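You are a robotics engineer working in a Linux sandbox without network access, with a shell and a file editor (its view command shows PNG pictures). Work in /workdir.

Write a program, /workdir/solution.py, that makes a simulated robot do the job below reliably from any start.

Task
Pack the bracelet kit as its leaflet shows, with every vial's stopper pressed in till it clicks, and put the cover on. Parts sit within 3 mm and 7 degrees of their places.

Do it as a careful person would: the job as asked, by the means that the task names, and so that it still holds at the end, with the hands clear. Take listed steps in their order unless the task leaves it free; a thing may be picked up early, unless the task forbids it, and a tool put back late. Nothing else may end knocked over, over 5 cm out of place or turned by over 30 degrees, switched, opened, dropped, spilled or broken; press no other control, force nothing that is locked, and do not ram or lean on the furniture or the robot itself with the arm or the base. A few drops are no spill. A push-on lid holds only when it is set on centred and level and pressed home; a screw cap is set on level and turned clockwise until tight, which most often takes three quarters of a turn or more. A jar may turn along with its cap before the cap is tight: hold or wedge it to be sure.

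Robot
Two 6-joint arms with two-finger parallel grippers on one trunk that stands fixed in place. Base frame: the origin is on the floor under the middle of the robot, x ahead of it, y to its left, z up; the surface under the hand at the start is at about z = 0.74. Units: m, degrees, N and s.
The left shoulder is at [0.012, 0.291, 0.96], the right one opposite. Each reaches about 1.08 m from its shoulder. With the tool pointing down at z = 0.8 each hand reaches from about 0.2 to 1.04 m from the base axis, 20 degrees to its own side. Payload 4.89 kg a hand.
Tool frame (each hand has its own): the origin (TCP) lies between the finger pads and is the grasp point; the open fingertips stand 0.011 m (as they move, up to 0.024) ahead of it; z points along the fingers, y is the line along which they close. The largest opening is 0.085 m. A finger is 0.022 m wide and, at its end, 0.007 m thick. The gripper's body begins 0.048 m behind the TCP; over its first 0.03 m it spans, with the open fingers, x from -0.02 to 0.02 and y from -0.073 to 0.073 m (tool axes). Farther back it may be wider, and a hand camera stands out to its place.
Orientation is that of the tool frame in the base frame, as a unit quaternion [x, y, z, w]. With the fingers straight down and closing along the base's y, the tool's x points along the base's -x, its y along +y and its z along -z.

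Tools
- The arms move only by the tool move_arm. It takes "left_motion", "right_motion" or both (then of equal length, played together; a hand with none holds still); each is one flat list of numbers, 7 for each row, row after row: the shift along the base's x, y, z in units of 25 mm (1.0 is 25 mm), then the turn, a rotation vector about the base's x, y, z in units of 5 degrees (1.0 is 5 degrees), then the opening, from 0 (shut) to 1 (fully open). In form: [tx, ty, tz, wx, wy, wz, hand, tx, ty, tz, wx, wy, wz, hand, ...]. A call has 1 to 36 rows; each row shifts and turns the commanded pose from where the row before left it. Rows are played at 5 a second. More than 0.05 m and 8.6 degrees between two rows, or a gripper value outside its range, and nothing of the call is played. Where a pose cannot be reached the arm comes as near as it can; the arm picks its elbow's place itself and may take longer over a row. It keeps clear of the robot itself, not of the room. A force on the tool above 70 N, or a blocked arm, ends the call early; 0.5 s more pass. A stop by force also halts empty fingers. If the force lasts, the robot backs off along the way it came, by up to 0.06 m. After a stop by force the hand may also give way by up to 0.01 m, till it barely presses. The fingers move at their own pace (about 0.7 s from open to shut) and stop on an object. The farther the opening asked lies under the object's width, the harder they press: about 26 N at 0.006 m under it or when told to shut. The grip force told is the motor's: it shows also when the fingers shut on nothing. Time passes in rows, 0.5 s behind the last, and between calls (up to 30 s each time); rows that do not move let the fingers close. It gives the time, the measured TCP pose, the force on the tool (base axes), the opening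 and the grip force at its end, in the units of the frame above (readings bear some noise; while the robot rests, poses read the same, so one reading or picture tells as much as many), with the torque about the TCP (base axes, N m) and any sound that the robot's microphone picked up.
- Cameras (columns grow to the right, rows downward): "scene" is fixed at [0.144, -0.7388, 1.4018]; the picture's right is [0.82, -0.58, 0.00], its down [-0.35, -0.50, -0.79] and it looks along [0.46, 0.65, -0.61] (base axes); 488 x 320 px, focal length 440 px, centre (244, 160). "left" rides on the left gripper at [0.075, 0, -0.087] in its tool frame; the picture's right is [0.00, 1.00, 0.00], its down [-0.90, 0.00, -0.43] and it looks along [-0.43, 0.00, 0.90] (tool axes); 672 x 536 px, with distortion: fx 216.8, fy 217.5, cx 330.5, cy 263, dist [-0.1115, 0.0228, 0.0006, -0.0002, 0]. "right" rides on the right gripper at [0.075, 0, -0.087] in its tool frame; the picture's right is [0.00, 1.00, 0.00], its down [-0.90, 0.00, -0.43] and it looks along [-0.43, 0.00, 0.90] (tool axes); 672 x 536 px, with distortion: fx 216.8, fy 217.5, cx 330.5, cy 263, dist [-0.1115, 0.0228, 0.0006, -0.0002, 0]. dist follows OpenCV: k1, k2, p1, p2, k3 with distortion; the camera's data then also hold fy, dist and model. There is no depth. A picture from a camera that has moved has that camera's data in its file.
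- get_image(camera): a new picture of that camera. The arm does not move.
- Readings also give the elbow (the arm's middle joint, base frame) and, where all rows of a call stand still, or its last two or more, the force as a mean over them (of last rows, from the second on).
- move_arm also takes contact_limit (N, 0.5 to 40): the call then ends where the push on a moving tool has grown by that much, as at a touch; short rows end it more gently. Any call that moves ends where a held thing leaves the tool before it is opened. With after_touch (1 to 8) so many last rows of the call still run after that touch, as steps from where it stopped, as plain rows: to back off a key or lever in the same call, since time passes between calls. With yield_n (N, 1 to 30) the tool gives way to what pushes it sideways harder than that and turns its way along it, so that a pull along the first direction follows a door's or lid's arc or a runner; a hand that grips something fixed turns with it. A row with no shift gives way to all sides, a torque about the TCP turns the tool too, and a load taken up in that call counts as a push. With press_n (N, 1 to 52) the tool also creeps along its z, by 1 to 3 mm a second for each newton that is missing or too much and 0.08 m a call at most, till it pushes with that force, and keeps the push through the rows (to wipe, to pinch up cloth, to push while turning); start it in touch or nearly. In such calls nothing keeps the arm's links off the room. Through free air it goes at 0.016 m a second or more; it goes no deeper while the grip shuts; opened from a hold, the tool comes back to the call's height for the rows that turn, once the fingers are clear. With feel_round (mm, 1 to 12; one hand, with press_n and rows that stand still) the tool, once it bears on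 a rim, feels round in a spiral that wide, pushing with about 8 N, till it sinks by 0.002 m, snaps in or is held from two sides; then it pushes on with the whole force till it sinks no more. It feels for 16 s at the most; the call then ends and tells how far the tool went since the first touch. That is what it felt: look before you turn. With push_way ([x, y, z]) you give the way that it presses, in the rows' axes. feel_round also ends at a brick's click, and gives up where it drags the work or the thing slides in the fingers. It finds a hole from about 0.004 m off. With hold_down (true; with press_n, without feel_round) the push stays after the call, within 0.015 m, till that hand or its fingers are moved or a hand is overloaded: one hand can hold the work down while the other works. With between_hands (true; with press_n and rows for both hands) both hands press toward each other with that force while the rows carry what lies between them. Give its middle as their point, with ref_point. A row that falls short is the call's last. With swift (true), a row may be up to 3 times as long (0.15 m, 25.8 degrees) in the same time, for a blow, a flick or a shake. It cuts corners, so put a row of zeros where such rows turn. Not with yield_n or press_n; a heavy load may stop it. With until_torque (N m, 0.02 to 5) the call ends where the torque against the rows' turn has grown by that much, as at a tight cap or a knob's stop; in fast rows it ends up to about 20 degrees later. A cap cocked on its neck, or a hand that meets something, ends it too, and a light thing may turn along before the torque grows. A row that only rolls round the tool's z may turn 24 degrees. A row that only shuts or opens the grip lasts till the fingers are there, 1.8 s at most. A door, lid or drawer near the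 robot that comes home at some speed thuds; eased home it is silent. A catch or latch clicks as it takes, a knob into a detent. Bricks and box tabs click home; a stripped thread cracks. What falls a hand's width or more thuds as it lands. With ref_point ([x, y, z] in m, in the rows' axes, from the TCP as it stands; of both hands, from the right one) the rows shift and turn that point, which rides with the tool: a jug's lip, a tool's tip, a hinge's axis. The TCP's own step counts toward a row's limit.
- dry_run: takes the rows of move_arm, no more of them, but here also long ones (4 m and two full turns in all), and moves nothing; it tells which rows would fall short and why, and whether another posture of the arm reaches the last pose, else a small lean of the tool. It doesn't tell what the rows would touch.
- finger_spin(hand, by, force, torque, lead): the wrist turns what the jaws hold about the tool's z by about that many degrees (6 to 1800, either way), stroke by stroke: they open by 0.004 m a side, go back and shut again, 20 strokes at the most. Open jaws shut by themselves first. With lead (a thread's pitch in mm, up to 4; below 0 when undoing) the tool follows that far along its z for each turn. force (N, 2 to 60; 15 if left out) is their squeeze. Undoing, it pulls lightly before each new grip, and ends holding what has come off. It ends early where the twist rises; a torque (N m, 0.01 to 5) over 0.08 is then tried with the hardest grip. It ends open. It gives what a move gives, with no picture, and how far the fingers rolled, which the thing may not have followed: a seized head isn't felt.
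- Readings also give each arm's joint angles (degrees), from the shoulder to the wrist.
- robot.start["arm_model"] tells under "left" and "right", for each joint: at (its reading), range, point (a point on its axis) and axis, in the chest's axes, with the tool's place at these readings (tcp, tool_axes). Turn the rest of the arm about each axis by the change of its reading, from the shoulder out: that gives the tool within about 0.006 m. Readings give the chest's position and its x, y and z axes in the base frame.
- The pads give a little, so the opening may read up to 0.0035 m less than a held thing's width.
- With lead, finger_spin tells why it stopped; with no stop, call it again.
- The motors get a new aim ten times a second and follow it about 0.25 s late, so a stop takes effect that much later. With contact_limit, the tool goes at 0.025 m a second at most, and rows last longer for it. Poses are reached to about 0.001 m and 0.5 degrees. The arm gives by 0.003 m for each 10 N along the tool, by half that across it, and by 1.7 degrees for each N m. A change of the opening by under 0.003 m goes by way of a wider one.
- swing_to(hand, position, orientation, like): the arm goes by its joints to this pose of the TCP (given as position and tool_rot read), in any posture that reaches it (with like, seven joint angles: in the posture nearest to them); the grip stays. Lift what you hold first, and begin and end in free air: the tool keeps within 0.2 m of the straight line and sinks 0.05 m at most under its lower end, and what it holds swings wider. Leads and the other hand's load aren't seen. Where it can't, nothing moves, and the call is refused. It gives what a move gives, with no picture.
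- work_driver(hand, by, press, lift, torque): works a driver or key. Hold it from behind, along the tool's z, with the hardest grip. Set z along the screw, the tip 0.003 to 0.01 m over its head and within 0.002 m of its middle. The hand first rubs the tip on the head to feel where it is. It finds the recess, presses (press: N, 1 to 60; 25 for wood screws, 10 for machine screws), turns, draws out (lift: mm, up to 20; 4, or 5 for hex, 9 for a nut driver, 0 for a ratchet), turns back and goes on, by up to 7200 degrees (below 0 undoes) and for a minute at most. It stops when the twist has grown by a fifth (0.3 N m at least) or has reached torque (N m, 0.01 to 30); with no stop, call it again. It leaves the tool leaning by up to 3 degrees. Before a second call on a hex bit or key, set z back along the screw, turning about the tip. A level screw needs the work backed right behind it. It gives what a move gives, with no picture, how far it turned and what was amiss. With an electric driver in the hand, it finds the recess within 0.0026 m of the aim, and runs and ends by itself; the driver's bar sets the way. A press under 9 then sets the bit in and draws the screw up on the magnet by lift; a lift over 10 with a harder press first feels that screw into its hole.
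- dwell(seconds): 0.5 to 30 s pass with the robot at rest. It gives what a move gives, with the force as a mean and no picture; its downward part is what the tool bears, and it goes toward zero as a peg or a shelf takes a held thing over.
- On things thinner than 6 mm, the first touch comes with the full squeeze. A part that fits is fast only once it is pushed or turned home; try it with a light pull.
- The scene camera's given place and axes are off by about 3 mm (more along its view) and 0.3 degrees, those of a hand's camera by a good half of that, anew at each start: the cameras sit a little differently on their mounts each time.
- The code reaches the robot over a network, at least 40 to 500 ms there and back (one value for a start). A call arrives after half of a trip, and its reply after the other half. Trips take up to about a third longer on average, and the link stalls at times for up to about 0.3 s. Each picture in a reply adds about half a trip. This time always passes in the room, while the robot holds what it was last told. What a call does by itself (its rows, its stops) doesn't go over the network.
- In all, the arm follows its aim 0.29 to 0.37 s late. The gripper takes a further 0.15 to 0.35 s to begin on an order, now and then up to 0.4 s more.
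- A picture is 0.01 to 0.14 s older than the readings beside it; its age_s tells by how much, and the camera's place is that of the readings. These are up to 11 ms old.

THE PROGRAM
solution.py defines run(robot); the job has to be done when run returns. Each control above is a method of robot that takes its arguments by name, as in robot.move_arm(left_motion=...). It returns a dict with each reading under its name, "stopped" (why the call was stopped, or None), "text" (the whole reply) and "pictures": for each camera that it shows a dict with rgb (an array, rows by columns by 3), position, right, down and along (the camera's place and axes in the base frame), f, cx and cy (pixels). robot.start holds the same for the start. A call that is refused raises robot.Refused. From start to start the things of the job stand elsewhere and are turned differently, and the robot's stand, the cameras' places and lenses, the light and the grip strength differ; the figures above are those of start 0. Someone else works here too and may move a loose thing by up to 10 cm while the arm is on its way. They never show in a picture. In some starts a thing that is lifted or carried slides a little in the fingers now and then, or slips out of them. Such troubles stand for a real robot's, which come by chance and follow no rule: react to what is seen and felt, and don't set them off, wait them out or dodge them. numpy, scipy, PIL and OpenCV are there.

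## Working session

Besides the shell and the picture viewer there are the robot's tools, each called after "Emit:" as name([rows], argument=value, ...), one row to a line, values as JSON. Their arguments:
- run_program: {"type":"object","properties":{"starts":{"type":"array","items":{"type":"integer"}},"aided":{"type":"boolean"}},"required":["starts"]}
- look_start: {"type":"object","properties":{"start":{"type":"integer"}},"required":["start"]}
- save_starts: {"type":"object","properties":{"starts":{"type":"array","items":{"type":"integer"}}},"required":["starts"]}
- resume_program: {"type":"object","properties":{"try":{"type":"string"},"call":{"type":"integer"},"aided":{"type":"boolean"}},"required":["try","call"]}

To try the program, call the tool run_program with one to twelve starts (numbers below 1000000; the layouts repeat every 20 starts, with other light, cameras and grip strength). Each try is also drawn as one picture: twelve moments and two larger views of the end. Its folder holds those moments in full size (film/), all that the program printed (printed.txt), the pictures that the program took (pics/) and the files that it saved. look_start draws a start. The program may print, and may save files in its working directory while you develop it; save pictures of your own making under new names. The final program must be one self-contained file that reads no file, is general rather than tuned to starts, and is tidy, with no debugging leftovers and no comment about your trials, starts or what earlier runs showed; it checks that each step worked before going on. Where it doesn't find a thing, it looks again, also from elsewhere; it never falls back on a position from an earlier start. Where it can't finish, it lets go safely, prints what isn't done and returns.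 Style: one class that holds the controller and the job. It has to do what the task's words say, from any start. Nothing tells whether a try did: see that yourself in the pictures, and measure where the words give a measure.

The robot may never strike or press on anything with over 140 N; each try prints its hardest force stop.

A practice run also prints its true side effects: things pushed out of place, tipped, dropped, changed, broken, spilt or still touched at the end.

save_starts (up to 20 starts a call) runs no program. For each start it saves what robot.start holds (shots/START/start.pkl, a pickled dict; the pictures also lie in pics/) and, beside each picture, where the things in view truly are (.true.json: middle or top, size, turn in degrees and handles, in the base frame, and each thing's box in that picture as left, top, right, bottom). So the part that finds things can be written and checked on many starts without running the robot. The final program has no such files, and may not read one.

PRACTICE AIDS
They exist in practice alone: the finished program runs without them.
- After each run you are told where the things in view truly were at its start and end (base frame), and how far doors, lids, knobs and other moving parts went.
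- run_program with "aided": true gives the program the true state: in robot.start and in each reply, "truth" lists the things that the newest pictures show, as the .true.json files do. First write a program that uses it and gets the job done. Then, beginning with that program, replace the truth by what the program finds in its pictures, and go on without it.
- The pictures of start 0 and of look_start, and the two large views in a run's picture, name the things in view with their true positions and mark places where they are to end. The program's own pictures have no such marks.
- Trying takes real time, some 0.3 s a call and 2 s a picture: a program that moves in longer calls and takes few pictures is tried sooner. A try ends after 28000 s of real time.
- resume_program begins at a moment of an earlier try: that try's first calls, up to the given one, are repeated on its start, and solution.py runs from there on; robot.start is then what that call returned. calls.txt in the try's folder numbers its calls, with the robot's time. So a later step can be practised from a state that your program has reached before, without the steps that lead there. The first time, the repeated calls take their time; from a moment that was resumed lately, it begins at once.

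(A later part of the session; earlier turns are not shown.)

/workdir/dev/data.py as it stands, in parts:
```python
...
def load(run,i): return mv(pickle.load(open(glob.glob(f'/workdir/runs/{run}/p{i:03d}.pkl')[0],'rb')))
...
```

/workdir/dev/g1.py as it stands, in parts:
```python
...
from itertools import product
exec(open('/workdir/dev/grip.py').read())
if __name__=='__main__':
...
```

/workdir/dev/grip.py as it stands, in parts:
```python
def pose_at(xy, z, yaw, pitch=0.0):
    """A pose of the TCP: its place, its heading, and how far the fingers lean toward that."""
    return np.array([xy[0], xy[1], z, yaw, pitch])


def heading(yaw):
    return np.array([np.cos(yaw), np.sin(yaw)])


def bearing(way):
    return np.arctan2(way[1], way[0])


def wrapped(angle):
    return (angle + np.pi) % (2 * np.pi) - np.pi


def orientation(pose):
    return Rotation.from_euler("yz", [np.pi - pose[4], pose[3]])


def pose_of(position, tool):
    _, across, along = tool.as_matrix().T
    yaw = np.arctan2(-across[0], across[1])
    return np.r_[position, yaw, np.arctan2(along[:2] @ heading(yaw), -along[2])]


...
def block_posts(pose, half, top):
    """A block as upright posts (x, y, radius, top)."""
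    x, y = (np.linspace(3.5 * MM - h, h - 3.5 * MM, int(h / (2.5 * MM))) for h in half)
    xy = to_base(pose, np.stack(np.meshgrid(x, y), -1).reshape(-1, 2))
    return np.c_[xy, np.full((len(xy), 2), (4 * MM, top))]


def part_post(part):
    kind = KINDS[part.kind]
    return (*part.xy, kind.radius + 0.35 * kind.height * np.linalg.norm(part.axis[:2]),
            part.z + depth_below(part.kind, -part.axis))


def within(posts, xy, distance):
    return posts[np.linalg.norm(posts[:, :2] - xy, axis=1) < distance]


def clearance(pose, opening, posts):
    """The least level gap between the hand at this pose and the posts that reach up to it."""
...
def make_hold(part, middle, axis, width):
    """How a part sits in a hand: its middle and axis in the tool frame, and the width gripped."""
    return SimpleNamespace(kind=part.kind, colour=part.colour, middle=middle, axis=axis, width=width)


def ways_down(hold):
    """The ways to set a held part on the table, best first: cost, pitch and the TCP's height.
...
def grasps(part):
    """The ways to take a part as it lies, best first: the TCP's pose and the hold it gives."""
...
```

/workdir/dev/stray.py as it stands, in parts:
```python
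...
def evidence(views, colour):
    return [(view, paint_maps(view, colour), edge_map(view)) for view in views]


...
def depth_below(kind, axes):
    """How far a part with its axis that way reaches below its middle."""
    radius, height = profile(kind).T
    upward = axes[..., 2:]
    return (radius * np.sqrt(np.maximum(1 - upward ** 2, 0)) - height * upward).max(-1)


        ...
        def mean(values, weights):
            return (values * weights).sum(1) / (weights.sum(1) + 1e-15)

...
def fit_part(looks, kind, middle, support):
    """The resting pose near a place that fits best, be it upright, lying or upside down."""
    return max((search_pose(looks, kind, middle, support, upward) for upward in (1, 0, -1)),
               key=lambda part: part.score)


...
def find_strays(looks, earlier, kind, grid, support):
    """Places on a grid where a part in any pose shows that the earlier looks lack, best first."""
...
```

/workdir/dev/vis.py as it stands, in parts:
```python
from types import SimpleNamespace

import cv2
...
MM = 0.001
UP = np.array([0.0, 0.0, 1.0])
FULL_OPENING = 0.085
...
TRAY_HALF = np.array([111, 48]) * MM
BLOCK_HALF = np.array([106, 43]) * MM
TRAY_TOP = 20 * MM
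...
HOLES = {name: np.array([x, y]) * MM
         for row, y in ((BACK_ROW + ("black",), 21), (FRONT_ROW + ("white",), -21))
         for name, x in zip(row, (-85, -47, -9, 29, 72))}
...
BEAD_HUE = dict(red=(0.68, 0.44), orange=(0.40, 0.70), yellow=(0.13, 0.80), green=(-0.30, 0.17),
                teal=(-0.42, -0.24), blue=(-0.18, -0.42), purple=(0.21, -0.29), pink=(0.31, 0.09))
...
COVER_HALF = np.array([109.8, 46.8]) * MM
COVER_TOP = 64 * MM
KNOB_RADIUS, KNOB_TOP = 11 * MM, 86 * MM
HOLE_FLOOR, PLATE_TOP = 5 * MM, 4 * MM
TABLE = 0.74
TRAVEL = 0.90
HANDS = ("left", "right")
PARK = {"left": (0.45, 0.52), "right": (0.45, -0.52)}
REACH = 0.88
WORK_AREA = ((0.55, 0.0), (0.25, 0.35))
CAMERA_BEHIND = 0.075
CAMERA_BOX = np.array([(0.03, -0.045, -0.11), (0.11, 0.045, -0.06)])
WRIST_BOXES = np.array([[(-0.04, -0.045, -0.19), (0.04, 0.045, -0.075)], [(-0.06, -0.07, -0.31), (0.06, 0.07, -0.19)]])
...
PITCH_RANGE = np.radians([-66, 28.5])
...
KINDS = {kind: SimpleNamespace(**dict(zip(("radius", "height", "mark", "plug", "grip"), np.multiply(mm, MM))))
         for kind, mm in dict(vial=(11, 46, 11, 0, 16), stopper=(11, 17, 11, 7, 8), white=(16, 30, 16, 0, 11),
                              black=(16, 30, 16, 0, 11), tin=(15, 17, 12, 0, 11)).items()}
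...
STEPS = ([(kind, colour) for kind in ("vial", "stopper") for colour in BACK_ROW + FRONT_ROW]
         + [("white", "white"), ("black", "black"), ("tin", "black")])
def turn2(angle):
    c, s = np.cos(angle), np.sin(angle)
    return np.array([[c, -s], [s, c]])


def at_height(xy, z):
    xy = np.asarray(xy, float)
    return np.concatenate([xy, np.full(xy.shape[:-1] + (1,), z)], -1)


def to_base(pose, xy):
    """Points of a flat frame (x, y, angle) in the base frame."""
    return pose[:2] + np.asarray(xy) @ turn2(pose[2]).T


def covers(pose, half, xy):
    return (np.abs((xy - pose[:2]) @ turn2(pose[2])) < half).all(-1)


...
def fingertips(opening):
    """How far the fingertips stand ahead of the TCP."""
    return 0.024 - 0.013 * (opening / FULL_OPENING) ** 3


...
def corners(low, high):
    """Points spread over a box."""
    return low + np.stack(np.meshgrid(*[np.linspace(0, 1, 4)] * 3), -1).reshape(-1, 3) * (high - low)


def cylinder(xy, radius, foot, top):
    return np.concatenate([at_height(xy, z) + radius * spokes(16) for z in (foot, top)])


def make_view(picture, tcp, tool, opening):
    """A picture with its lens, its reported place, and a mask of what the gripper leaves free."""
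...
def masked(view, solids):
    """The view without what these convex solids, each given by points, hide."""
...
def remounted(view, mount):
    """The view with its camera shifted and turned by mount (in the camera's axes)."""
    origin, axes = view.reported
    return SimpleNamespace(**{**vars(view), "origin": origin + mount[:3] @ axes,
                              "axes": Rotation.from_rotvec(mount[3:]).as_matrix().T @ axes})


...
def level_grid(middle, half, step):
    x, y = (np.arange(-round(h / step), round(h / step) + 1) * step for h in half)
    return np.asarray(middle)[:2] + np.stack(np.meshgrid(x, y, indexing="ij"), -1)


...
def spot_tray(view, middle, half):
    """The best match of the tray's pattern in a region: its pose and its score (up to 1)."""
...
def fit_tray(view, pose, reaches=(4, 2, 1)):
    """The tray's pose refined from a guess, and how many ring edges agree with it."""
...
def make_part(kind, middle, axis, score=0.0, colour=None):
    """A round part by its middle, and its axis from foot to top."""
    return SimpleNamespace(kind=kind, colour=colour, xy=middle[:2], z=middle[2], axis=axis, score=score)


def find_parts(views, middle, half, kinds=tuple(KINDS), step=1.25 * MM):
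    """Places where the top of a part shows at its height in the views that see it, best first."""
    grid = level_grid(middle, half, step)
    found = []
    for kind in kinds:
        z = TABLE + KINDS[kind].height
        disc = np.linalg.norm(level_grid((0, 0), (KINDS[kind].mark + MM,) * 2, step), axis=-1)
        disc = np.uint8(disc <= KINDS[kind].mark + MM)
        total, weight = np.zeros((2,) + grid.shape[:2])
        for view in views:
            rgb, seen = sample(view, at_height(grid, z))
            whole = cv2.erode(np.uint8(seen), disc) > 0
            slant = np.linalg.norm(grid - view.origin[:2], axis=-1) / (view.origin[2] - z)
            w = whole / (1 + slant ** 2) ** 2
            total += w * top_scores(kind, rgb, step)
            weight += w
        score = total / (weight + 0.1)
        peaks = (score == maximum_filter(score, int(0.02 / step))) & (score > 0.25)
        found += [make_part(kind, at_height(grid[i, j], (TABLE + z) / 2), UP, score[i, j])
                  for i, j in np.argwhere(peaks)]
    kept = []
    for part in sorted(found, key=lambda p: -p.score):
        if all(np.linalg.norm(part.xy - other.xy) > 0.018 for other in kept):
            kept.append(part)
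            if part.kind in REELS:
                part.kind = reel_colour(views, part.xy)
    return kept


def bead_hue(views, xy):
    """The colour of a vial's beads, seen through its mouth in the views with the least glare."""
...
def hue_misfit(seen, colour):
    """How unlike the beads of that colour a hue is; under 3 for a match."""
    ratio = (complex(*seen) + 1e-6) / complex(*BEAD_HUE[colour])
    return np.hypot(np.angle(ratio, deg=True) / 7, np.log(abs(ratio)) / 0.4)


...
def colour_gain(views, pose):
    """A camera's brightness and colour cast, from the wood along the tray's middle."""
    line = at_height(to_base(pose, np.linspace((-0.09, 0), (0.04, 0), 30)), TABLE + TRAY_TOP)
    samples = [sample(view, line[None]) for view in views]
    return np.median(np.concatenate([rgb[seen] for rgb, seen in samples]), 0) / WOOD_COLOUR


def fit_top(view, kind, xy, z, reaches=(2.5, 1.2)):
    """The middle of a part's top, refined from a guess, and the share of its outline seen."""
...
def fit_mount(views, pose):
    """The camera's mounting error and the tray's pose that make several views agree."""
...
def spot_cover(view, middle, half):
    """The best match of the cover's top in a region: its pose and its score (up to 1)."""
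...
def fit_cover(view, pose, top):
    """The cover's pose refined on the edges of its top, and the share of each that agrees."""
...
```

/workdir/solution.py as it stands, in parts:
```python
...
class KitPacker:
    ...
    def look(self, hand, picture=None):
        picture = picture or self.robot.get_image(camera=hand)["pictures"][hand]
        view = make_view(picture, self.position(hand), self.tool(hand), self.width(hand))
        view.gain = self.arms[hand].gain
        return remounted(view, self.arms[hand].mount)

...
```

View /workdir/start0/pics/000_scene.png

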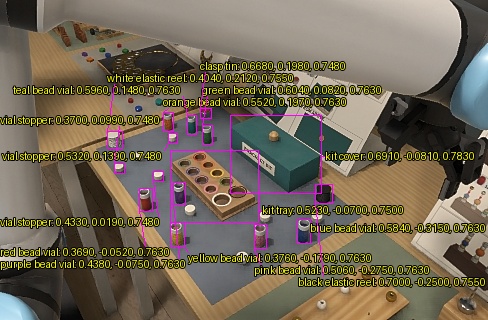

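```bash
cd /workdir && python3 - <<'EOF'
s=open('dev/vis.py').read()
s=s.replace("from types import SimpleNamespace\n","from collections import Counter\nfrom itertools import product\nfrom types import SimpleNamespace\n",1)
s=s.replace("CAMERA_BEHIND = 0.075\n","SPARE_AREA = ((-0.03, 0.0), (0.12, 0.27))\nCAMERA_BEHIND = 0.075\n",1)
open('dev/vis.py','w').write(s)
EOF
cat > dev/ctl.py <<'EOF'


class KitPacker:
    """Drives the two arms and packs the kit, one part at a time."""

    def __init__(self, robot):
        self.robot = robot
        self.reading = robot.start
        self.arms = {hand: SimpleNamespace(
            axis=np.array(robot.start["arm_model"][hand]["point"][0][:2]),
            aim=self.position(hand), turn=self.tool(hand), doubt=0.3, opening=FULL_OPENING,
            mount=np.zeros(6), gain=np.ones(3)) for hand in HANDS}
        self.at_work = set(HANDS)
        self.middle = self.tray = self.cover = self.held = None
        self.loose, self.background = [], []
        self.packed = {hole: [] for hole in HOLES}
        self.heard = ""

    # Moving and sensing

    def position(self, hand):
        return np.array(self.reading[f"{hand}_position"])

    def tool(self, hand):
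        return Rotation.from_quat(self.reading[f"{hand}_tool_rot"])

    def width(self, hand):
        return self.reading[f"{hand}_gripper_width"]

    def aimed(self, hand):
        return pose_of(self.arms[hand].aim, self.arms[hand].turn)

    def play(self, hand, path, opening=None, **limits):
        """Plays a row for each pose (None stands still); True unless the call was stopped."""
        arm = self.arms[hand]
        if opening is not None:
            arm.opening, path = opening, [None, *path]
        for first in range(0, len(path), 36):
            rows = []
            for pose in path[first:first + 36]:
                shift, turn = np.zeros((2, 3))
                if pose is not None:
                    shift = np.round(pose[:3] - arm.aim, 4)
                    turn = (orientation(pose) * arm.turn.inv()).as_rotvec(degrees=True)
                    arm.aim, arm.turn = arm.aim + shift, orientation(pose)
                rows += [*(shift / 0.025), *(turn / 5), arm.opening / FULL_OPENING]
            self.reading = self.robot.move_arm(**{f"{hand}_motion": [float(x) for x in rows]}, **limits)
            self.heard += "".join(line for line in self.reading["text"].splitlines()
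                                  if line.startswith("heard"))
            if self.reading["stopped"]:
                if "contact_limit" in limits and "row's line" in self.reading["stopped"]:
                    arm.aim[2] = self.position(hand)[2]
                else:
                    self.lose_track(hand)
                return False
        return True

    def lose_track(self, hand):
        """After a stop the robot takes about the measured pose for the commanded one."""
        arm = self.arms[hand]
        arm.aim, arm.turn, arm.doubt = self.position(hand), self.tool(hand), 20.0

    def track(self, hand):
        """Rows start from the commanded pose, so each resting reading refines where that lies."""
        arm = self.arms[hand]
        shift = self.position(hand) - arm.aim
        turn = (self.tool(hand) * arm.turn.inv()).as_rotvec()
        off = max(np.linalg.norm(shift) / MM, np.degrees(np.linalg.norm(turn)) / 0.4)
        if off > 3.5:
            arm.doubt = 20.0
        weight = arm.doubt / (1 + arm.doubt)
        arm.aim, arm.turn = arm.aim + weight * shift, Rotation.from_rotvec(weight * turn) * arm.turn
        arm.doubt = weight + 0.002
        return weight * off < 0.8

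    def go(self, hand, *stops, opening=None):
        """Moves through free air, easing into each stop; True if the hand arrived."""
        for _ in range(4):
            last, path = self.aimed(hand), []
            for stop in stops:
                way = stop - last
                rows = 3 + int(max(np.linalg.norm(way[:3]) / 0.028, np.degrees(np.hypot(*way[3:])) / 5))
                path += [last + way * np.sin(np.pi / 2 * (row + 1) / rows) ** 2 for row in range(rows)]
                last = stop
            if not self.play(hand, path, opening):
                return False
            if self.track(hand):
                return True
            stops, opening = stops[-1:], None
        return np.linalg.norm(self.position(hand) - last[:3]) < 2 * MM

    def lower(self, hand, z, force=5):
        """Goes straight down to z, or until the tool meets something; True if it got there."""
        start, end = self.aimed(hand), self.aimed(hand)
        end[2] = z
        path = np.linspace(start, end, 2 + int(abs(start[2] - z) / (4 * MM)))[1:]
        self.play(hand, list(path), contact_limit=force)
        return self.position(hand)[2] < z + 2.5 * MM

    def above(self, hand, z=TRAVEL):
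        """The pose straight over the hand, at z or higher."""
        return raised(self.aimed(hand), z)

    def travel(self, hand, pose, opening=None):
        """Rises, crosses over everything on the table, and comes down to the pose."""
        for other in self.at_work - {hand}:
            self.park(other)
        self.at_work.add(hand)
        if self.arms[hand].aim[2] < TRAVEL - 2 * MM:
            stops = [self.above(hand)]
            if opening is not None and not self.go(hand, stops.pop()):
                return False
        else:
            stops = []
        stops += [raised(pose, TRAVEL)] + [pose] * bool(pose[2] < TRAVEL)
        return self.go(hand, *stops, opening=opening)

    def park(self, hand):
        for _ in range(2):
            if self.go(hand, self.above(hand, 0.96), pose_at(PARK[hand], 1.05, 0)):
                self.at_work.discard(hand)
                return
        raise RuntimeError(f"the {hand} arm could not be moved out of the way")

    def look(self, hand, picture=None):
        if picture is None:
            self.reading = self.robot.get_image(camera=hand)
            picture = self.reading["pictures"][hand]
        view = make_view(picture, self.position(hand), self.tool(hand), self.width(hand))
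        view.gain = self.arms[hand].gain
        return remounted(view, self.arms[hand].mount)

    def look_from(self, hand, xy, z, yaw=0.0, opening=None):
        """A view with the TCP at height z and the camera over xy, or as near as it reaches."""
        axis = self.arms[hand].axis
        out = xy + CAMERA_BEHIND * heading(yaw) - axis
        out *= min(1, (REACH - 0.3 * max(z - TRAVEL, 0)) / np.linalg.norm(out))
        self.travel(hand, pose_at(axis + out, z, yaw), opening)
        return self.look(hand)

    def grip(self, hand, hold):
        """Shuts the fingers on a part; True if they have it."""
        opening = self.arms[hand].opening
        self.held = SimpleNamespace(**vars(hold), hand=hand, release=opening)
        self.play(hand, [], opening=0.0)
        return self.holding()

    def holding(self):
        """Whether the fingers still have their part; if they don't, they are opened."""
        if self.held and not -4 * MM < self.width(self.held.hand) - self.held.width < 2.5 * MM:
            self.release(self.held.release)
        return self.held is not None

    def release(self, opening):
        hand, self.held = self.held.hand, None
        if not self.play(hand, [], opening=opening):
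            self.play(hand, [None])

    # What stands where

    def hole(self, name):
        return to_base(self.tray, HOLES[name])

    def stack_top(self, name):
        """The height at which the next part comes to rest in this hole."""
        return TABLE + HOLE_FLOOR + sum(KINDS[k].height - KINDS[k].plug for k in self.packed[name])

    def steps_left(self):
        return [(kind, name) for kind, name in STEPS if kind not in self.packed[name]]

    def missing(self):
        """The kind, and for a vial the colour, of each part that is needed and not listed as loose."""
        needed = Counter((kind, name if kind == "vial" else None) for kind, name in self.steps_left())
        return list((needed - Counter((part.kind, part.colour) for part in self.loose)).elements())

    def packed_posts(self, but=None):
        return [(*self.hole(name), KINDS[kinds[0]].radius, self.stack_top(name))
                for name, kinds in self.packed.items() if kinds and name != but]

    def posts(self, but=None):
        """Everything that the hand must keep clear of, but for one loose part or one hole."""
        posts = [part_post(part) for part in self.loose if part is not but] + self.packed_posts(but)
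        posts += [*block_posts(self.tray, BLOCK_HALF, TABLE + TRAY_TOP - 1.5 * MM),
                  *block_posts(self.tray, TRAY_HALF, TABLE + PLATE_TOP)]
        if self.cover is not None:
            posts += [*block_posts(self.cover, COVER_HALF, TABLE + COVER_TOP),
                      (*self.cover[:2], KNOB_RADIUS, TABLE + KNOB_TOP)]
        return np.array(posts)

    def support(self, kind, xy):
        """The least and greatest height at which a fallen part may rest there; none where crossed."""
        low = np.full(xy.shape[:-1], TABLE)
        if self.cover is not None:
            low = low + COVER_TOP * covers(self.cover, COVER_HALF, xy)
        high = np.where(covers(self.tray, TRAY_HALF + 15 * MM, xy), TABLE + COVER_TOP, low)
        for name, kinds in self.packed.items():
            if kinds:
                over = np.linalg.norm(xy - self.hole(name), axis=-1) < KINDS[kinds[0]].radius + 5 * MM
                low = np.where(over, self.stack_top(name) - (kinds == ["vial"]) * KINDS["stopper"].plug, low)
        for part in self.loose:
            high = high * (np.linalg.norm(xy - part.xy, axis=-1) > KINDS[part.kind].radius + 5 * MM)
        return np.array([low - MM, high + MM])

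    def best_yaw(self, xy, z, opening, posts, liked=0.0):
        """The heading that leaves the upright hand the most room there, and that room."""
        posts = within(posts, xy, 0.15)
        options = [(yaw, clearance(pose_at(xy, z, yaw), opening, posts))
                   for yaw in np.radians(np.arange(-100, 101, 5))]
        return max(options, key=lambda o: min(o[1], 8 * MM) - 0.4 * MM * abs(o[0] - liked))

    def stretch(self, hand, *places):
        return max(np.linalg.norm(xy - self.arms[hand].axis) for xy in places)

    def hand_for(self, *places):
        return min(HANDS, key=lambda hand: self.stretch(hand, *places))

    def can_take(self, hand, pose, opening, posts, gap):
        """Whether the arm reaches a pose, with the hand clear of the posts and inside the work area."""
        tool = orientation(pose)
        wrist = (pose[:3] + tool.apply(WRIST_BOXES[-1].mean(0)))[:2] - self.arms[hand].axis
        off = np.degrees(abs(wrapped(pose[3] - bearing(wrist))))
        if not (0.3 < np.linalg.norm(wrist) < REACH + 0.03 and abs(pose[3]) < np.radians(170)
                and off < (65 if pose[4] < np.radians(-30) else 145)):
            return False
        points = pose[:3] + tool.apply(np.concatenate([corners(*box) for box in (CAMERA_BOX, *WRIST_BOXES)]))
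        x, y = (points[:, :2] - self.middle).T
        if ((x > 0.2 + 0.3 * (points[:, 2] - TABLE)) | ((np.abs(y) > 0.4) & (points[:, 2] < TRAVEL - 0.03))).any():
            return False
        return clearance(pose, opening, within(posts, pose[:2], 0.35)) > gap

    # Finding things

    def find_tray(self):
        """Finds the tray in the first pictures, or else from other places over the table."""
        views = [self.look(hand, self.robot.start["pictures"][hand]) for hand in HANDS]
        places = [(x, y) for y in (0.1, -0.1) for x in (0.5, 0.38, 0.62)]
        while True:
            pose, score = max((spot_tray(view, *WORK_AREA) for view in views), key=lambda s: s[1])
            if score > 0.45:
                self.tray, self.middle = pose, pose[:2]
                return
            if not places:
                raise RuntimeError("the tray was not found")
            place = np.array(places.pop(0))
            views = [self.look_from(self.hand_for(place), place, 1.0)]

    def unpacked(self, view):
        """The view without what the packed parts hide."""
        return masked(view, [cylinder((x, y), radius, TABLE + TRAY_TOP, top)
                             for x, y, radius, top in self.packed_posts()])

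    def refit_tray(self, view):
        """Brings the tray's pose up to date from this view; True if the tray was seen well."""
        known = self.tray
        for moved in (False, True):
            if moved:
                self.tray = spot_tray(view, known[:2], (0.12, 0.12))[0]
                if self.tray is None:
                    break
            for reaches in ((3, 2), (1.5, 1)):
                self.tray, edges = fit_tray(self.unpacked(view), self.tray, reaches)
            if edges >= 110 - 4 * len(self.packed_posts()):
                return True
        self.tray = known
        return False

    def calibrate(self, hand):
        """Measures how this hand's camera sits, from four views of the tray."""
        arm = self.arms[hand]
        for _ in range(3):
            arm.mount, views = np.zeros(6), []
            for yaw, offset in ((80, (-0.03, 0)), (0, (-0.025, 0.05)), (0, (-0.025, -0.05)), (-80, (-0.03, 0))):
                yaw = np.radians(yaw)
                views.append(self.look_from(hand, self.tray[:2] + turn2(yaw) @ offset, TRAVEL, yaw))
                if len(views) == 1:
                    self.refit_tray(views[0])
            pose, mount, misfit = fit_mount(views, self.tray)
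            views = [remounted(view, mount) for view in views]
            fits = [fit_tray(view, pose, (1,)) for view in views]
            if misfit < 0.3 and all(n > 150 and np.linalg.norm(p[:2] - pose[:2]) < 0.6 * MM for p, n in fits):
                self.tray, arm.mount, arm.gain = pose, mount, colour_gain(views, pose)
                return
        raise RuntimeError(f"the {hand} camera could not be measured against the tray")

    def survey(self, attempt=0):
        """Looks over the whole work area; returns the views and the parts that stand in it."""
        views = []
        shift = np.array([0.05, 0.04]) * [(0, 0), (1, 1), (-1, -1), (1, -1), (-1, 1)][attempt % 5]
        for hand in sorted(HANDS, key=lambda h: h not in self.at_work):
            side = 1 if hand == "left" else -1
            for x, y in ((-0.095, 0.08), (-0.095, 0.26), (0.075, 0.26), (0.075, 0.08)):
                views.append(self.look_from(hand, self.middle + (x, side * y) + shift, 0.96, opening=FULL_OPENING))
        nearest = sorted(views, key=lambda view: np.linalg.norm(view.origin[:2] - self.tray[:2]))
        any(self.refit_tray(view) for view in nearest[:3])
        if not self.note_cover([views[3], views[7]], self.middle, (0.3, 0.4)):
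            self.cover = None
            self.note_cover(views, self.middle, (0.3, 0.45))
        parts = self.spot_parts(views, self.middle, (0.32, 0.46), 0.4)
        vials = [part for part in parts if part.kind == "vial"]
        colours = [colour for colour in BEAD_HUE if not self.packed[colour]]
        misfits = np.array([[hue_misfit(bead_hue(views, v.xy), c) for c in colours] for v in vials])
        for i, j in zip(*linear_sum_assignment(np.minimum(misfits.reshape(len(vials), len(colours)), 3))):
            if misfits[i, j] < min(2.5, misfits[i].min() + 0.5):
                vials[i].colour = colours[j]
        return views, parts

    def spot_parts(self, views, middle, half, least):
        """The parts that stand on the table in a region, best first."""
        return [part for part in find_parts([self.unpacked(view) for view in views], middle, half)
                if part.score > least and not covers(self.tray, TRAY_HALF, part.xy)
                and not (self.cover is not None and covers(self.cover, COVER_HALF, part.xy))]

    def note_cover(self, views, middle, half):
        """Brings the cover's pose up to date, if it stands on the table in one of these views."""
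        spots = [(view, *spot_cover(view, middle, half)) for view in views]
        for view, pose, score in sorted(spots, key=lambda s: -s[2]):
            if score > 0.55:
                pose, shares = fit_cover(view, pose, TABLE + COVER_TOP)
                if shares.mean() > 0.55:
                    self.cover = pose
                    return True
        return False

    def first_stock(self):
        """Lists the loose parts, and keeps the views without them to compare later ones with."""
        views, self.loose = self.survey()
        solids = [cylinder(p.xy, KINDS[p.kind].radius + 2 * MM, TABLE, TABLE + KINDS[p.kind].height)
                  for p in self.loose]
        self.background = [masked(view, solids) for view in views]

    def take_stock(self, attempt):
        """Lists the loose parts anew, and looks for the missing ones however they lie."""
        views, seen = self.survey(attempt)
        self.loose = [old for old in self.loose if any(same_part(old, part) for part in seen)]
        for part in seen:
            if (part.kind, part.colour) in self.missing() and not any(same_part(old, part) for old in self.loose):
                self.stands(self.inspect(part), part)
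        grid = level_grid(self.middle, (0.3, 0.52), 4 * MM)
        for kind, colour in self.missing():
            strays = find_strays(evidence(views, colour), evidence(self.background, colour), kind, grid,
                                 lambda xy: self.support(kind, xy))
            for part in strays[:3]:
                part.colour = colour
                if part.score > 0.05 and self.stand_up(part):
                    break

    def inspect(self, part):
        """Four close views of a part from different sides."""
        hand, views = self.hand_for(part.xy), []
        for yaw, short in ((0, -0.03), (-90, 0.04), (0, 0.05), (90, 0.04)):
            yaw = np.radians(yaw)
            xy = part.xy - short * heading(yaw)
            xy[0] = min(xy[0], self.middle[0] + (0.15 if yaw else 0.21))
            views.append(self.look_from(hand, xy - CAMERA_BEHIND * heading(yaw), max(part.z + 0.08, 0.86),
                                        yaw, FULL_OPENING))
        return views

    def stands(self, views, part):
        """Whether a part stands upright on the table near its last place; if so it is listed."""
        for seen in self.spot_parts(views, part.xy, (0.03, 0.03), 0.55):
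            if seen.kind == part.kind and np.linalg.norm(seen.xy - part.xy) < 0.015:
                seen.colour = part.colour
                self.loose.append(seen)
                return True
        return False

    # Parts that have fallen

    def stand_up(self, part):
        """Stands a part upright on the table, in as many moves as it takes; True if it did."""
        for _ in range(6):
            views = self.inspect(part)
            if self.stands(views, part):
                return True
            kind, colour = part.kind, part.colour
            part = fit_part(evidence(views, colour), kind, at_height(part.xy, part.z),
                            lambda xy: self.support(kind, xy))
            part.colour = colour
            if part.score < 0.15:
                return False
            if self.fell_home(views, part):
                return True
            if not self.take(part):
                return False
            part = self.set_down() if self.holding() else part
            if part is None:
                return False
        return False

    def fell_home(self, views, part):
        """Whether a part that needs no pressing already sits in its place; if so it counts as packed."""
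        for kind, name in self.steps_left()[:1]:
            if (kind == part.kind != "stopper" and part.colour in (name, None)
                    and np.linalg.norm(part.xy - self.hole(name)) < 5 * MM):
                return self.sits(views, kind, name)
        return False

    def take(self, part):
        """Tries the best grasp of a part that there is room for; False if there is none."""
        posts, options = self.posts(), grasps(part)
        hands = sorted(HANDS, key=lambda hand: self.stretch(hand, part.xy))[:1]
        for (play, gap), (pose, hold), hand in product(((12, 3), (6, 1)), options, hands):
            if self.can_take(hand, pose, hold.width + play * MM, posts, gap * MM):
                start = raised(pose, max(pose[2], part_post(part)[3]) + 0.035)
                if self.travel(hand, start, hold.width + play * MM) and self.lower(hand, pose[2]):
                    self.grip(hand, hold)
                return True
        return False

    def set_down(self):
        """Puts the held part on a free place, upright if the wrist allows; returns how it lies there."""
        held, posts = self.held, self.posts()
        hand, opening = held.hand, held.width + 12 * MM
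        spots = level_grid(self.middle + SPARE_AREA[0], SPARE_AREA[1], 0.015).reshape(-1, 2)
        room = np.array([(np.linalg.norm(posts[:, :2] - xy, axis=1) - posts[:, 2]).min() for xy in spots])
        merit = np.minimum(room, 0.05) - 0.03 * np.linalg.norm(spots - self.position(hand)[:2], axis=1)
        for (_, pitch, z), xy, turn in product(ways_down(held), spots[np.argsort(-merit)[:(room > 0.03).sum()]],
                                               np.radians([0, 30, -30, 60, -60, 90, -90])):
            pose = pose_at(xy, z, bearing(xy - self.arms[hand].axis) + turn, pitch)
            offset, axis = orientation(pose).apply([held.middle, held.axis])
            pose[:2] -= offset[:2]
            again = pose_at(xy, TABLE + 0.028, bearing(-axis) if axis[2] > -0.7 else pose[3], PITCH_RANGE[1])
            if (self.can_take(hand, pose, opening, posts, 5 * MM)
                    and (axis[2] > 0.7 or self.can_take(self.hand_for(xy), again, opening, posts, 5 * MM))):
                if self.travel(hand, raised(pose, z + 0.025)):
                    self.lower(hand, z - 4 * MM * (z + offset[2] < TABLE + depth_below(held.kind, axis) + MM), force=3)
                if not self.holding():
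                    return None
                self.release(opening)
                return make_part(held.kind, at_height(xy, TABLE + depth_below(held.kind, axis)), axis,
                                 colour=held.colour)
        raise RuntimeError(f"there is no room to set the {held.kind} down")

    # Picking and placing

    def pick(self, hand, part):
        """Takes a part that stands on the table; True if the hand has it."""
        kind = KINDS[part.kind]
        top = TABLE + kind.height
        z = top - kind.grip + fingertips(2 * kind.radius)
        for second_look in (False, True):
            opening = 2 * kind.radius + 12 * MM
            yaw, _ = self.best_yaw(part.xy, z, opening, self.posts(part))
            view = self.look_from(hand, part.xy - 0.05 * heading(yaw), TRAVEL, yaw, opening)
            if not self.recognise(view, part):
                return False
            yaw, room = self.best_yaw(part.xy, z, opening, self.posts(part), yaw)
            if room < 3 * MM:
                opening -= 6 * MM
                yaw, room = self.best_yaw(part.xy, z, opening, self.posts(part), yaw)
            if not (self.go(hand, pose_at(part.xy, TRAVEL, yaw), pose_at(part.xy, z + kind.grip + 0.03, yaw),
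                            opening=opening) and self.lower(hand, z)):
                continue
            xy, share = fit_top(self.look(hand), part.kind, part.xy, top)
            if share > 0.4 and np.linalg.norm(xy - part.xy) < 1.5 * MM:
                part.xy = (part.xy + xy) / 2
            elif not second_look:
                continue
            middle = self.tool(hand).inv().apply(at_height(part.xy, part.z) - self.position(hand))
            if self.grip(hand, make_hold(part, middle * (1, 0, 1), -UP, 2 * kind.radius)):
                return True
        return False

    def recognise(self, view, part):
        """Checks that the part is still there and notes what stands round it now."""
        self.note_cover([view], part.xy, (0.17, 0.17))
        xy, share = fit_top(view, part.kind, part.xy, TABLE + KINDS[part.kind].height, (4, 2.5, 1.2))
        if share < 0.45:
            return False
        part.xy = xy
        for seen in self.spot_parts([view], part.xy, (0.09, 0.09), 0.5):
            if all(np.linalg.norm(seen.xy - known.xy) > 0.02 for known in self.loose):
                self.loose.append(SimpleNamespace(**{**vars(seen), "colour": "unknown"}))
        return True

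    def place(self, name):
        """Brings the held part to its hole and seats it; False if stock must be taken."""
        held, kind = self.held, KINDS[self.held.kind]
        hand, opening = held.hand, held.width + 5 * MM
        below = held.middle[2] + kind.height / 2
        seat = self.stack_top(name) - kind.plug + below
        entry = max(self.stack_top(name), TABLE + TRAY_TOP) + below
        yaw, _ = self.best_yaw(self.hole(name), seat, opening, self.posts(name), self.aimed(hand)[3])
        for share in (0.5, 0.1, 0.9):
            lookout = self.tray[:2] + share * (self.hole(name) - self.tray[:2])
            view = self.look_from(hand, lookout, TRAVEL, yaw)
            if not self.holding():
                return False
            at = self.position(hand)
            in_hand = cylinder(at[:2], kind.radius, at[2] - below, at[2] - below + kind.height)
            if not self.refit_tray(masked(view, [in_hand])):
                continue
            xy = self.target(view, name) + held.middle[0] * heading(yaw)
            home = (self.go(hand, pose_at(xy, TRAVEL, yaw), pose_at(xy, entry + 0.012, yaw))
                    and self.holding() and self.insert(seat))
            if not self.holding():
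                return False
            if home:
                self.release(opening)
                looks = (self.look_from(hand, xy, TRAVEL, yaw) for xy in (lookout, self.hole(name)))
                middle = at_height(self.hole(name), seat - held.middle[2])
                return (self.sits(looks, held.kind, name)
                        or self.stand_up(make_part(held.kind, middle, UP, colour=held.colour)))
        part = self.set_down()
        return part is not None and self.stand_up(part)

    def target(self, view, name):
        """The middle of a hole, or of the mouth of the vial in it."""
        xy = self.hole(name)
        if self.packed[name] == ["vial"]:
            seen, share = fit_top(view, "vial", xy, self.stack_top(name))
            if share > 0.5 and np.linalg.norm(seen - xy) < 1.5 * MM:
                return seen
        return xy

    def insert(self, seat):
        """Lowers the held part into its place, feeling round for it if it meets a rim."""
        hand, kind, self.heard = self.held.hand, self.held.kind, ""

        def home():
            return "snap" in self.heard if kind == "stopper" else self.position(hand)[2] < seat + 10 * MM

        self.lower(hand, seat - 1.5 * MM, force=6)
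        if not home() and kind != "tin" and self.holding():
            self.play(hand, [None] * 10, press_n=10, feel_round=3)
            self.lose_track(hand)
        return home()

    def sits(self, views, kind, name):
        """Whether one of the views shows a part in its place; if so it counts as packed."""
        self.packed[name].append(kind)
        for view in views:
            self.refit_tray(view)
            xy, share = fit_top(view, kind, self.hole(name), self.stack_top(name))
            if share > 0.25 and np.linalg.norm(xy - self.hole(name)) < (1.8 if kind == "tin" else 2.5) * MM:
                return True
        if kind == "stopper":
            return True
        self.packed[name].pop()
        return False

    def choose(self, kind, name):
        """The loose part to put in this hole; stoppers are shared out so that all are in reach."""
        parts = [p for p in self.loose if (p.kind, p.colour) == (kind, name if kind == "vial" else None)]
        if kind != "stopper" or not parts:
            return parts[0] if parts else None
        holes = [self.hole(hole) for step, hole in self.steps_left() if step == "stopper"][:len(parts)]
        cost = [[self.stretch(self.hand_for(p.xy, xy), p.xy, xy) ** 12 for p in parts[:len(holes)]]
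                for xy in holes]
        return parts[linear_sum_assignment(cost)[1][0]]

    def pack(self, kind, name):
        """One go at a step of the leaflet; False if stock must be taken."""
        part = self.choose(kind, name)
        if part is None:
            return False
        hand = self.hand_for(part.xy, self.hole(name))
        relay = self.stretch(hand, part.xy) > REACH + 0.02
        picked = self.pick(self.hand_for(part.xy) if relay else hand, part)
        self.loose = [p for p in self.loose if p is not part]
        if picked and relay:
            part = self.set_down()
            return part is not None and self.stand_up(part)
        return picked and self.place(name)

    def pack_parts(self):
        goes = Counter()
        while self.steps_left():
            step = self.steps_left()[0]
            goes[step] += 1
            if goes[step] > 7:
                raise RuntimeError(f"the {step[0]} for the {step[1]} hole could not be found or put in")
            if not self.pack(*step):
                self.take_stock(goes[step] - 1)

    # The cover

    def cover_yaw(self, pose):
        """The heading that puts the camera over a long side of the tray or the cover."""
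        return pose[2] % np.pi - np.pi / 2

    def pick_cover(self):
        """Takes the cover by its knob; True if the hand has it."""
        hand, top = self.hand_for(self.cover[:2], self.tray[:2]), TABLE + COVER_TOP
        view = self.look_from(hand, self.cover[:2], 0.93, self.cover_yaw(self.cover), 2 * KNOB_RADIUS + 16 * MM)
        if not self.note_cover([view], self.cover[:2], (0.12, 0.12)):
            return False
        yaw, z = self.cover_yaw(self.cover), top + 4 * MM + fingertips(0)
        if not (self.go(hand, pose_at(self.cover[:2], 0.93, yaw), pose_at(self.cover[:2], z + 0.04, yaw))
                and self.lower(hand, z)):
            return False
        pose, shares = fit_cover(self.look(hand), self.cover, top)
        if shares.mean() < 0.5 or np.linalg.norm(pose[:2] - self.position(hand)[:2]) > 3 * MM:
            return False
        foot = UP * (self.position(hand)[2] - TABLE)
        return self.grip(hand, make_hold(make_part("cover", foot, UP), foot, -UP, 2 * KNOB_RADIUS))

    def place_cover(self):
        """Sets the held cover over the tray; True if it went down all the way."""
        hand, below = self.held.hand, self.held.middle[2]
        carry, seat = TABLE + KNOB_TOP + below + 0.005, TABLE + PLATE_TOP + below
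        for attempt in range(4):
            yaw = self.cover_yaw(self.tray)
            self.go(hand, self.above(hand, carry))
            if not self.holding():
                return False
            view = self.look_from(hand, self.tray[:2] + (0.025 - 0.015 * attempt) * heading(yaw), carry, yaw)
            if not self.holding():
                return False
            at = pose_of(self.position(hand), self.tool(hand))
            pose, shares = fit_cover(view, np.r_[at[:2], at[3] + np.pi / 2], at[2] - below + COVER_TOP)
            if not self.refit_tray(view):
                continue
            offset = (pose[:2] - at[:2]) @ turn2(at[3])
            yaw = self.cover_yaw(self.tray) - (pose[2] - np.pi / 2 - at[3])
            xy = self.tray[:2] - turn2(yaw) @ offset
            if self.go(hand, pose_at(xy, carry, yaw), pose_at(xy, seat + 0.065, yaw)) and self.holding():
                self.lower(hand, seat - 1.5 * MM, force=4)
            if not self.holding() or self.position(hand)[2] < seat + 8 * MM:
                break
        else:
            raise RuntimeError("the cover would not go on")
        if self.held:
            self.release(self.held.release)
        view = self.look_from(hand, self.tray[:2], 0.93, yaw)
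        pose, shares = fit_cover(view, self.tray, TABLE + PLATE_TOP + COVER_TOP)
        return shares.mean() > 0.7 and np.linalg.norm(pose[:2] - self.tray[:2]) < 3 * MM

    def close_kit(self):
        for attempt in range(5):
            if self.cover is not None and self.pick_cover() and self.place_cover():
                return
            self.survey(attempt)
        raise RuntimeError("the cover could not be found or put on")

    # The job

    def run(self):
        try:
            self.find_tray()
            for hand in HANDS:
                self.calibrate(hand)
            self.first_stock()
            self.pack_parts()
            self.close_kit()
            print("The kit is packed and covered.")
        except (RuntimeError, self.robot.Refused) as trouble:
            left = [f"{kind} ({name} hole)" for kind, name in self.steps_left()] + ["cover"]
            print(f"Stopped: {trouble}. Not done: {', '.join(left)}.")
        if self.held:
            self.lower(self.held.hand, TABLE, force=3)
            self.release(self.held.release)
        for hand in list(self.at_work):
            self.park(hand)


def run(robot):
    KitPacker(robot).run()
EOF
python3 - <<'EOF'
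import sys; sys.path.insert(0,'/workdir/dev')
s=open('/workdir/dev/grip.py').read()
s=s.replace('''def heading(yaw):''','''def raised(pose, z):
    """The pose straight over this one, at z or higher."""
    return pose_at(pose, max(pose[2], z), *pose[3:])


def heading(yaw):''',1)
open('/workdir/dev/grip.py','w').write(s)
s=open('/workdir/dev/vis.py').read()
s=s.replace('''def find_parts(''','''def same_part(one, other):
    return one.kind == other.kind and np.linalg.norm(one.xy - other.xy) < 5 * MM


def find_parts(''',1)
open('/workdir/dev/vis.py','w').write(s)
EOF
cat > dev/mk.sh <<'EOF'
#!/bin/bash
cd /workdir; cat dev/vis.py dev/stray.py dev/grip.py dev/ctl.py dev/log.py "$@" > solution.py; python3 -m py_compile solution.py
EOF
grep -n "get_image" -A3 dev/base.py | head; python3 - <<'EOF'
import pickle,glob
d=pickle.load(open(glob.glob('/workdir/runs/005_start0/p000.pkl')[0],'rb')); print(d.keys(), list(d['state'].keys()))
EOF
sed -n 1,12p runs/014_start13/calls.txt | cut -c1-200
```

```text
27:        r=s.r.get_image(camera=c); p=dict(r['pictures'][c]); p['tag']=tag; p['cam']=c
28-        p['state']={k:v for k,v in s.last.items() if k not in('pictures','text')}
29-        p['truth']=r.get('truth')
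30-        pickle.dump(p,open(f'p{s.n:03d}.pkl','wb')); s.n+=1
dict_keys(['position', 'right', 'down', 'along', 'f', 'cx', 'cy', 'fy', 'dist', 'model', 'age_s', 'rgb', 'tag', 'cam', 'state', 'truth']) ['stopped', 't', 'left_position', 'left_tool_rot', 'left_force', 'left_moment', 'left_gripper_width', 'left_gripper_force', 'left_joint angles', 'left_elbow', 'right_position', 'right_tool_rot', 'right_force', 'right_moment', 'right_gripper_width', 'right_gripper_force', 'right_joint angles', 'right_elbow', "left joints allow a turn about the tool's z of", 'chest position', 'chest axes', 'truth']
1 9.1 s move_arm
2 13.5 s move_arm
3 13.6 s get_image
4 18.1 s move_arm
5 18.1 s get_image
6 20.0 s move_arm
7 20.0 s get_image
8 24.5 s move_arm
9 24.5 s get_image
10 30.1 s move_arm
11 36.5 s move_arm
12 36.6 s get_image
```

```bash
cd /workdir && cat > dev/log.py <<'EOF'


# ---- dev logging (not part of the final file) ----
import pickle, time, traceback
np.set_printoptions(precision=2, suppress=True, linewidth=200)
_L = open('log.txt', 'w'); _P = []
def _log(*a): print(*a, file=_L, flush=True)
def _f(x):
    if isinstance(x, np.ndarray) and x.size < 12: return str((x * 1000).round(1))
    if isinstance(x, (tuple, list)) and len(x) < 8: return '(' + ','.join(_f(y) for y in x) + ')'
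    if isinstance(x, SimpleNamespace):
        if hasattr(x, 'rgb'): return 'view'
        if hasattr(x, 'xy'): return '<%s %s %.0f %.0f %.1f tilt %.0f/%.0f s%.2f>' % (x.colour or '', x.kind, *(x.xy * 1000), x.z * 1000, np.degrees(np.arccos(np.clip(x.axis[2], -1, 1))), np.degrees(bearing(x.axis)), x.score)
        return '{' + ' '.join(f'{k}={_f(v)}' for k, v in vars(x).items()) + '}'
    if isinstance(x, (float, np.floating)): return '%.4f' % x
    return str(x)[:40].replace('\n', ' ') if isinstance(x, (str, int, bool, np.bool_, type(None))) else '.'
def _wrapf(name):
    g = globals()[name]
    def w(*a, **k):
        r = g(*a, **k)
        if name == 'find_strays': _log('E find_strays', a[2], _f(r[:4]))
        elif name == 'fit_part':
            if traceback.extract_stack()[-2].name != 'find_strays': _log('E fit', _f(r))
        else: _log('      ', name, _f(a[1:]), '->', _f(r))
        return r
    globals()[name] = w
for _n in ('fit_top', 'fit_cover', 'fit_tray', 'spot_tray', 'fit_mount', 'find_strays', 'fit_part'): _wrapf(_n)
def _things(T): return T['things'] if isinstance(T, dict) else T or []
class Dev(KitPacker):
    calls = feels = 0; tamper = None
    def __init__(s, robot):
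        class R:
            Refused = robot.Refused; start = robot.start
            def __getattr__(_, n):
                def f(**k):
                    if s.tamper and n == 'move_arm': s.tamper(k)
                    r = getattr(robot, n)(**k); s.calls += 1; s.truth = r.get('truth') if n == 'get_image' else None; return r
                return f
        super().__init__(R())
    def play(s, hand, stops, opening=None, **k):
        r = super().play(hand, stops, opening, **k); R = s.reading
        extra = [l[:170] for l in R['text'].split('\n') if not l.startswith(('left', 'right', 'chest', 't:'))]
        _log('    #%d t%.0f' % (s.calls, R['t']), hand, _f(s.position(hand)), 'err', _f(s.position(hand) - s.arms[hand].aim), 'rot', np.degrees((s.tool(hand) * s.arms[hand].turn.inv()).as_rotvec()), 'yaw %.0f pitch %.0f' % tuple(np.degrees(s.aimed(hand)[3:])), 'F', R[hand + '_force'], 'M', R[hand + '_moment'], 'w', s.width(hand), k or '', extra or '')
        if not r and 'changed by as much' not in R['stopped'] and 'it sank and' not in R['stopped']: _log('E STOP #%d' % s.calls, R['stopped'][:100])
        if 'feel_round' in k: s.feels += 1
        return r
    def look(s, hand, picture=None):
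        v = super().look(hand, picture); who = [f.name for f in traceback.extract_stack()[:-1] if f.name not in ('w', 'look_from', '<listcomp>', '<genexpr>')][-1]
        _P.append(dict(call=s.calls if picture is None else 0, hand=hand, who=who, mount=s.arms[hand].mount, gain=s.arms[hand].gain, tray=s.tray, cover=s.cover, middle=s.middle, loose=[SimpleNamespace(**vars(p)) for p in s.loose], held=s.held, packed={k: list(x) for k, x in s.packed.items()}, state={k: x for k, x in s.reading.items() if k not in ('pictures', 'text', 'arm_model', 'truth')}))
        T = getattr(s, 'truth', None); _P[-1]['truth'] = T
        for t in _things(T):
            d = s.tool(hand).inv().apply(np.array(t['centre']) - s.position(hand))
            if np.linalg.norm(d) < 0.07 and s.held: _log('      TRUE', t['name'], _f(d), 'tilt', t.get('tilt'))
        _log('    pic #%d' % s.calls, hand, who); pickle.dump(_P, open('looks.pkl', 'wb')); return v
    def true_near(s, xy, n=4):
        T = [t for L in _P[-n:] for t in _things(L['truth']) if t['name'].split()[-1] in ('vial', 'stopper', 'reel', 'tin', 'cover')]
        if T:
            t = min(T, key=lambda t: np.linalg.norm(t['centre'][:2] - xy)); return '%s %s tilt %s' % (t['name'], _f(np.array(t['centre'])), t['tilt'])
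    def inspect(s, part):
        r = super().inspect(part); _log('E inspect #%d' % s.calls, _f(part), 'TRUE', s.true_near(part.xy)); return r
    def survey(s, *a):
        V, P = super().survey(*a); _log('  seen', [_f(p) for p in P], _f(s.cover))
        odd = {t['name'] + ' %s %s' % (_f(np.array(t['centre'])), t['tilt']) for L in _P[-8:] for t in _things(L['truth']) if t['name'].split()[-1] in ('vial', 'stopper', 'reel', 'tin', 'cover') and (t['tilt'] > 5 or 0.752 < t['foot_top_z'][0] < 0.77)}
        _log('E survey #%d' % s.calls, len(P), 'new', [_f(p) for p in P if s.background and not any(same_part(p, q) for q in s.loose)], 'ODD', odd or ''); return V, P
def _wrapm(name):
    g = getattr(Dev, name)
    def w(s, *a, **k):
        _log('  >', name, _f(a), '#%d' % s.calls); r = g(s, *a, **k); _log('  <', name, _f(r))
        if name in ('pick', 'place', 'insert', 'pick_cover', 'place_cover', 'sits', 'refit_tray', 'go', 'grip', 'take', 'stand_up') and not r: _log('E FAIL #%d' % s.calls, name, _f(a[-2:]) if name != 'go' else '')
        if name == 'take' and r: _log('E took #%d' % s.calls, s.held and (np.degrees(s.aimed(s.held.hand)[3:]).round(), 'w', s.width(s.held.hand)))
        if name == 'set_down': _log('E set_down #%d' % s.calls, _f(r))
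        if name in ('stands', 'fell_home') and r: _log('E', name, _f(s.loose[-1]) if name == 'stands' else '')
        return r
    setattr(Dev, name, w)
for _n in ('pack', 'pick', 'place', 'insert', 'sits', 'refit_tray', 'pick_cover', 'place_cover', 'calibrate', 'go', 'grip', 'take', 'set_down', 'stand_up', 'stands', 'fell_home'): _wrapm(_n)
def run(robot):
    d = Dev(robot); t0 = time.process_time()
    try: d.run()
    except Exception: _log(traceback.format_exc()); print('CRASH', traceback.format_exc()[-300:])
    _log('E end feels', d.feels, 'calls', d.calls, 'pics', len(_P), 't', d.reading['t'], 'cpu %.0f' % (time.process_time() - t0))
EOF
cat > dev/fumble.py <<'EOF'
# practice harness: opens the fingers in mid-carry to test the recovery; skips steps that fail
_pl, _sl = Dev.place, Dev.steps_left
Dev.skipped = (); Dev.rng = None; Dev.fumbled = set()
SHARE = dict(vial=0.3, stopper=0.3, white=0.3, black=0.3, tin=0.4)
def _place(s, name):
    s.rng = s.rng or np.random.default_rng(int(abs(s.robot.start['left_position'][1]) * 1e4) + int(s.robot.start['pictures']['left']['rgb'].sum()))
    key = (s.held.kind, name)
    if key not in s.fumbled and s.rng.random() < SHARE[key[0]]:
        def tamper(k):
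            rows = next(v for n, v in k.items() if n.endswith('motion')); n = len(rows) // 7
            first = int(s.rng.integers(5, max(n - 2, 6)))
            for i in range(first, min(first + 3, n)): rows[7 * i + 6] = 0.7
            s.tamper = None; _log('E FUMBLE #%d' % s.calls, key, first, n)
        s.tamper = tamper
    s.fumbled.add(key)
    return _pl(s, name)
Dev.place = _place
Dev.steps_left = lambda s: [x for x in _sl(s) if x not in s.skipped]
def _pp(s):
    goes = Counter()
    while s.steps_left():
        step = s.steps_left()[0]; goes[step] += 1
        if goes[step] > 3:
            _log('E SKIP', step); s.skipped += (step,) + ((('stopper', step[1]),) if step[0] == 'vial' else (('tin', 'black'),) if step[0] == 'black' else ())
        elif not s.pack(*step): s.take_stock(goes[step] - 1)
Dev.pack_parts = _pp
EOF
cat > dev/ev.sh <<'EOF'
#!/bin/bash
for r in "$@"; do echo "== $r"; grep '^E ' /workdir/runs/$r/log.txt | cut -c3-${W:-210}; done
EOF
chmod +x dev/ev.sh; dev/mk.sh dev/fumble.py; python3 -m pyflakes solution.py 2>&1 | head
```

```text
python3.13: No module named pyflakes
```

Emit:
run_program(starts=[4], aided=true)

```text
start 4: the program crashed; ended at 14 s after 3 calls; force stops 0; side effects: none; picture: runs/016_start4/film.png
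truly, at the start (base frame, m): kit tray middle [0.575, 0.09, 0.75], turned -90.0 degrees; red bead vial middle [0.648, -0.063, 0.763], turned 46.0 degrees; orange bead vial middle [0.569, 0.245, 0.763], turned 75.0 degrees; yellow bead vial middle [0.49, -0.135, 0.763], turned 135.0 degrees; green bead vial middle [0.475, 0.093, 0.763], turned 15.0 degrees; teal bead vial middle [0.442, 0.154, 0.763], turned -88.0 degrees; blue bead vial middle [0.736, -0.044, 0.763], turned -127.0 degrees; purple bead vial middle [0.468, 0.271, 0.763], turned 116.0 degrees; pink bead vial middle [0.535, -0.13, 0.763], turned -95.0 degrees; black elastic reel middle [0.732, -0.163, 0.755], turned -68.0 degrees; white elastic reel middle [0.442, 0.351, 0.755], turned -172.0 degrees; clasp tin middle [0.393, 0.166, 0.748], turned 25.0 degrees; kit cover middle [0.73, 0.146, 0.783], turned -85.0 degrees; vial stopper middle [0.49, 0.174, 0.748], turned -165.0 degrees; vial stopper middle [0.63, 0.279, 0.748], turned -140.0 degrees; vial stopper middle [0.484, 0.037, 0.748], turned -42.0 degrees
truly, at the end (base frame, m): kit tray middle [0.575, 0.09, 0.75], turned -90.0 degrees; red bead vial middle [0.648, -0.063, 0.763], turned 46.0 degrees; orange bead vial middle [0.569, 0.245, 0.763], turned 75.0 degrees; yellow bead vial middle [0.49, -0.135, 0.763], turned 135.0 degrees; green bead vial middle [0.475, 0.093, 0.763], turned 15.0 degrees; teal bead vial middle [0.442, 0.154, 0.763], turned -88.0 degrees; blue bead vial middle [0.736, -0.044, 0.763], turned -127.0 degrees; purple bead vial middle [0.468, 0.271, 0.763], turned 116.0 degrees; pink bead vial middle [0.535, -0.13, 0.763], turned -95.0 degrees; black elastic reel middle [0.732, -0.163, 0.755], turned -68.0 degrees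; clasp tin middle [0.393, 0.166, 0.748], turned 25.0 degrees; kit cover middle [0.73, 0.146, 0.783], turned -85.0 degrees; vial stopper middle [0.49, 0.174, 0.748], turned -165.0 degrees; vial stopper middle [0.63, 0.279, 0.748], turned -140.0 degrees; vial stopper middle [0.484, 0.037, 0.748], turned -42.0 degrees; vial stopper middle [0.576, 0.307, 0.748], turned 82.0 degrees
CRASH ke_view(picture, self.position(hand), self.tool(hand), self.width(hand))
                              ~~~~~~~~~~~~~^^^^^^
  File "solution.py", line 854, in position
    return np.array(self.reading[f"{hand}_position"])
                    ~~~~~~~~~~~~^^^^^^^^^^^^^^^^^^^^
KeyError: 'left_position'

Traceback (most recent call last):
  File "solution.py", line 1570, in run
    _log('E end feels', d.feels, 'calls', d.calls, 'pics', len(_P), 't', d.reading['t'], 'cpu %.0f' % (time.process_time() - t0))
                                                                         ~~~~~~~~~^^^^^
KeyError: 't'
```

```bash
cd /workdir && python3 - <<'EOF'
s=open('dev/ctl.py').read()
s=s.replace('''        if picture is None:
            self.reading = self.robot.get_image(camera=hand)
            picture = self.reading["pictures"][hand]
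''','''        picture = picture or self.robot.get_image(camera=hand)["pictures"][hand]
''')
open('dev/ctl.py','w').write(s)
EOF
dev/mk.sh dev/fumble.py
```

```text
(no output)
```

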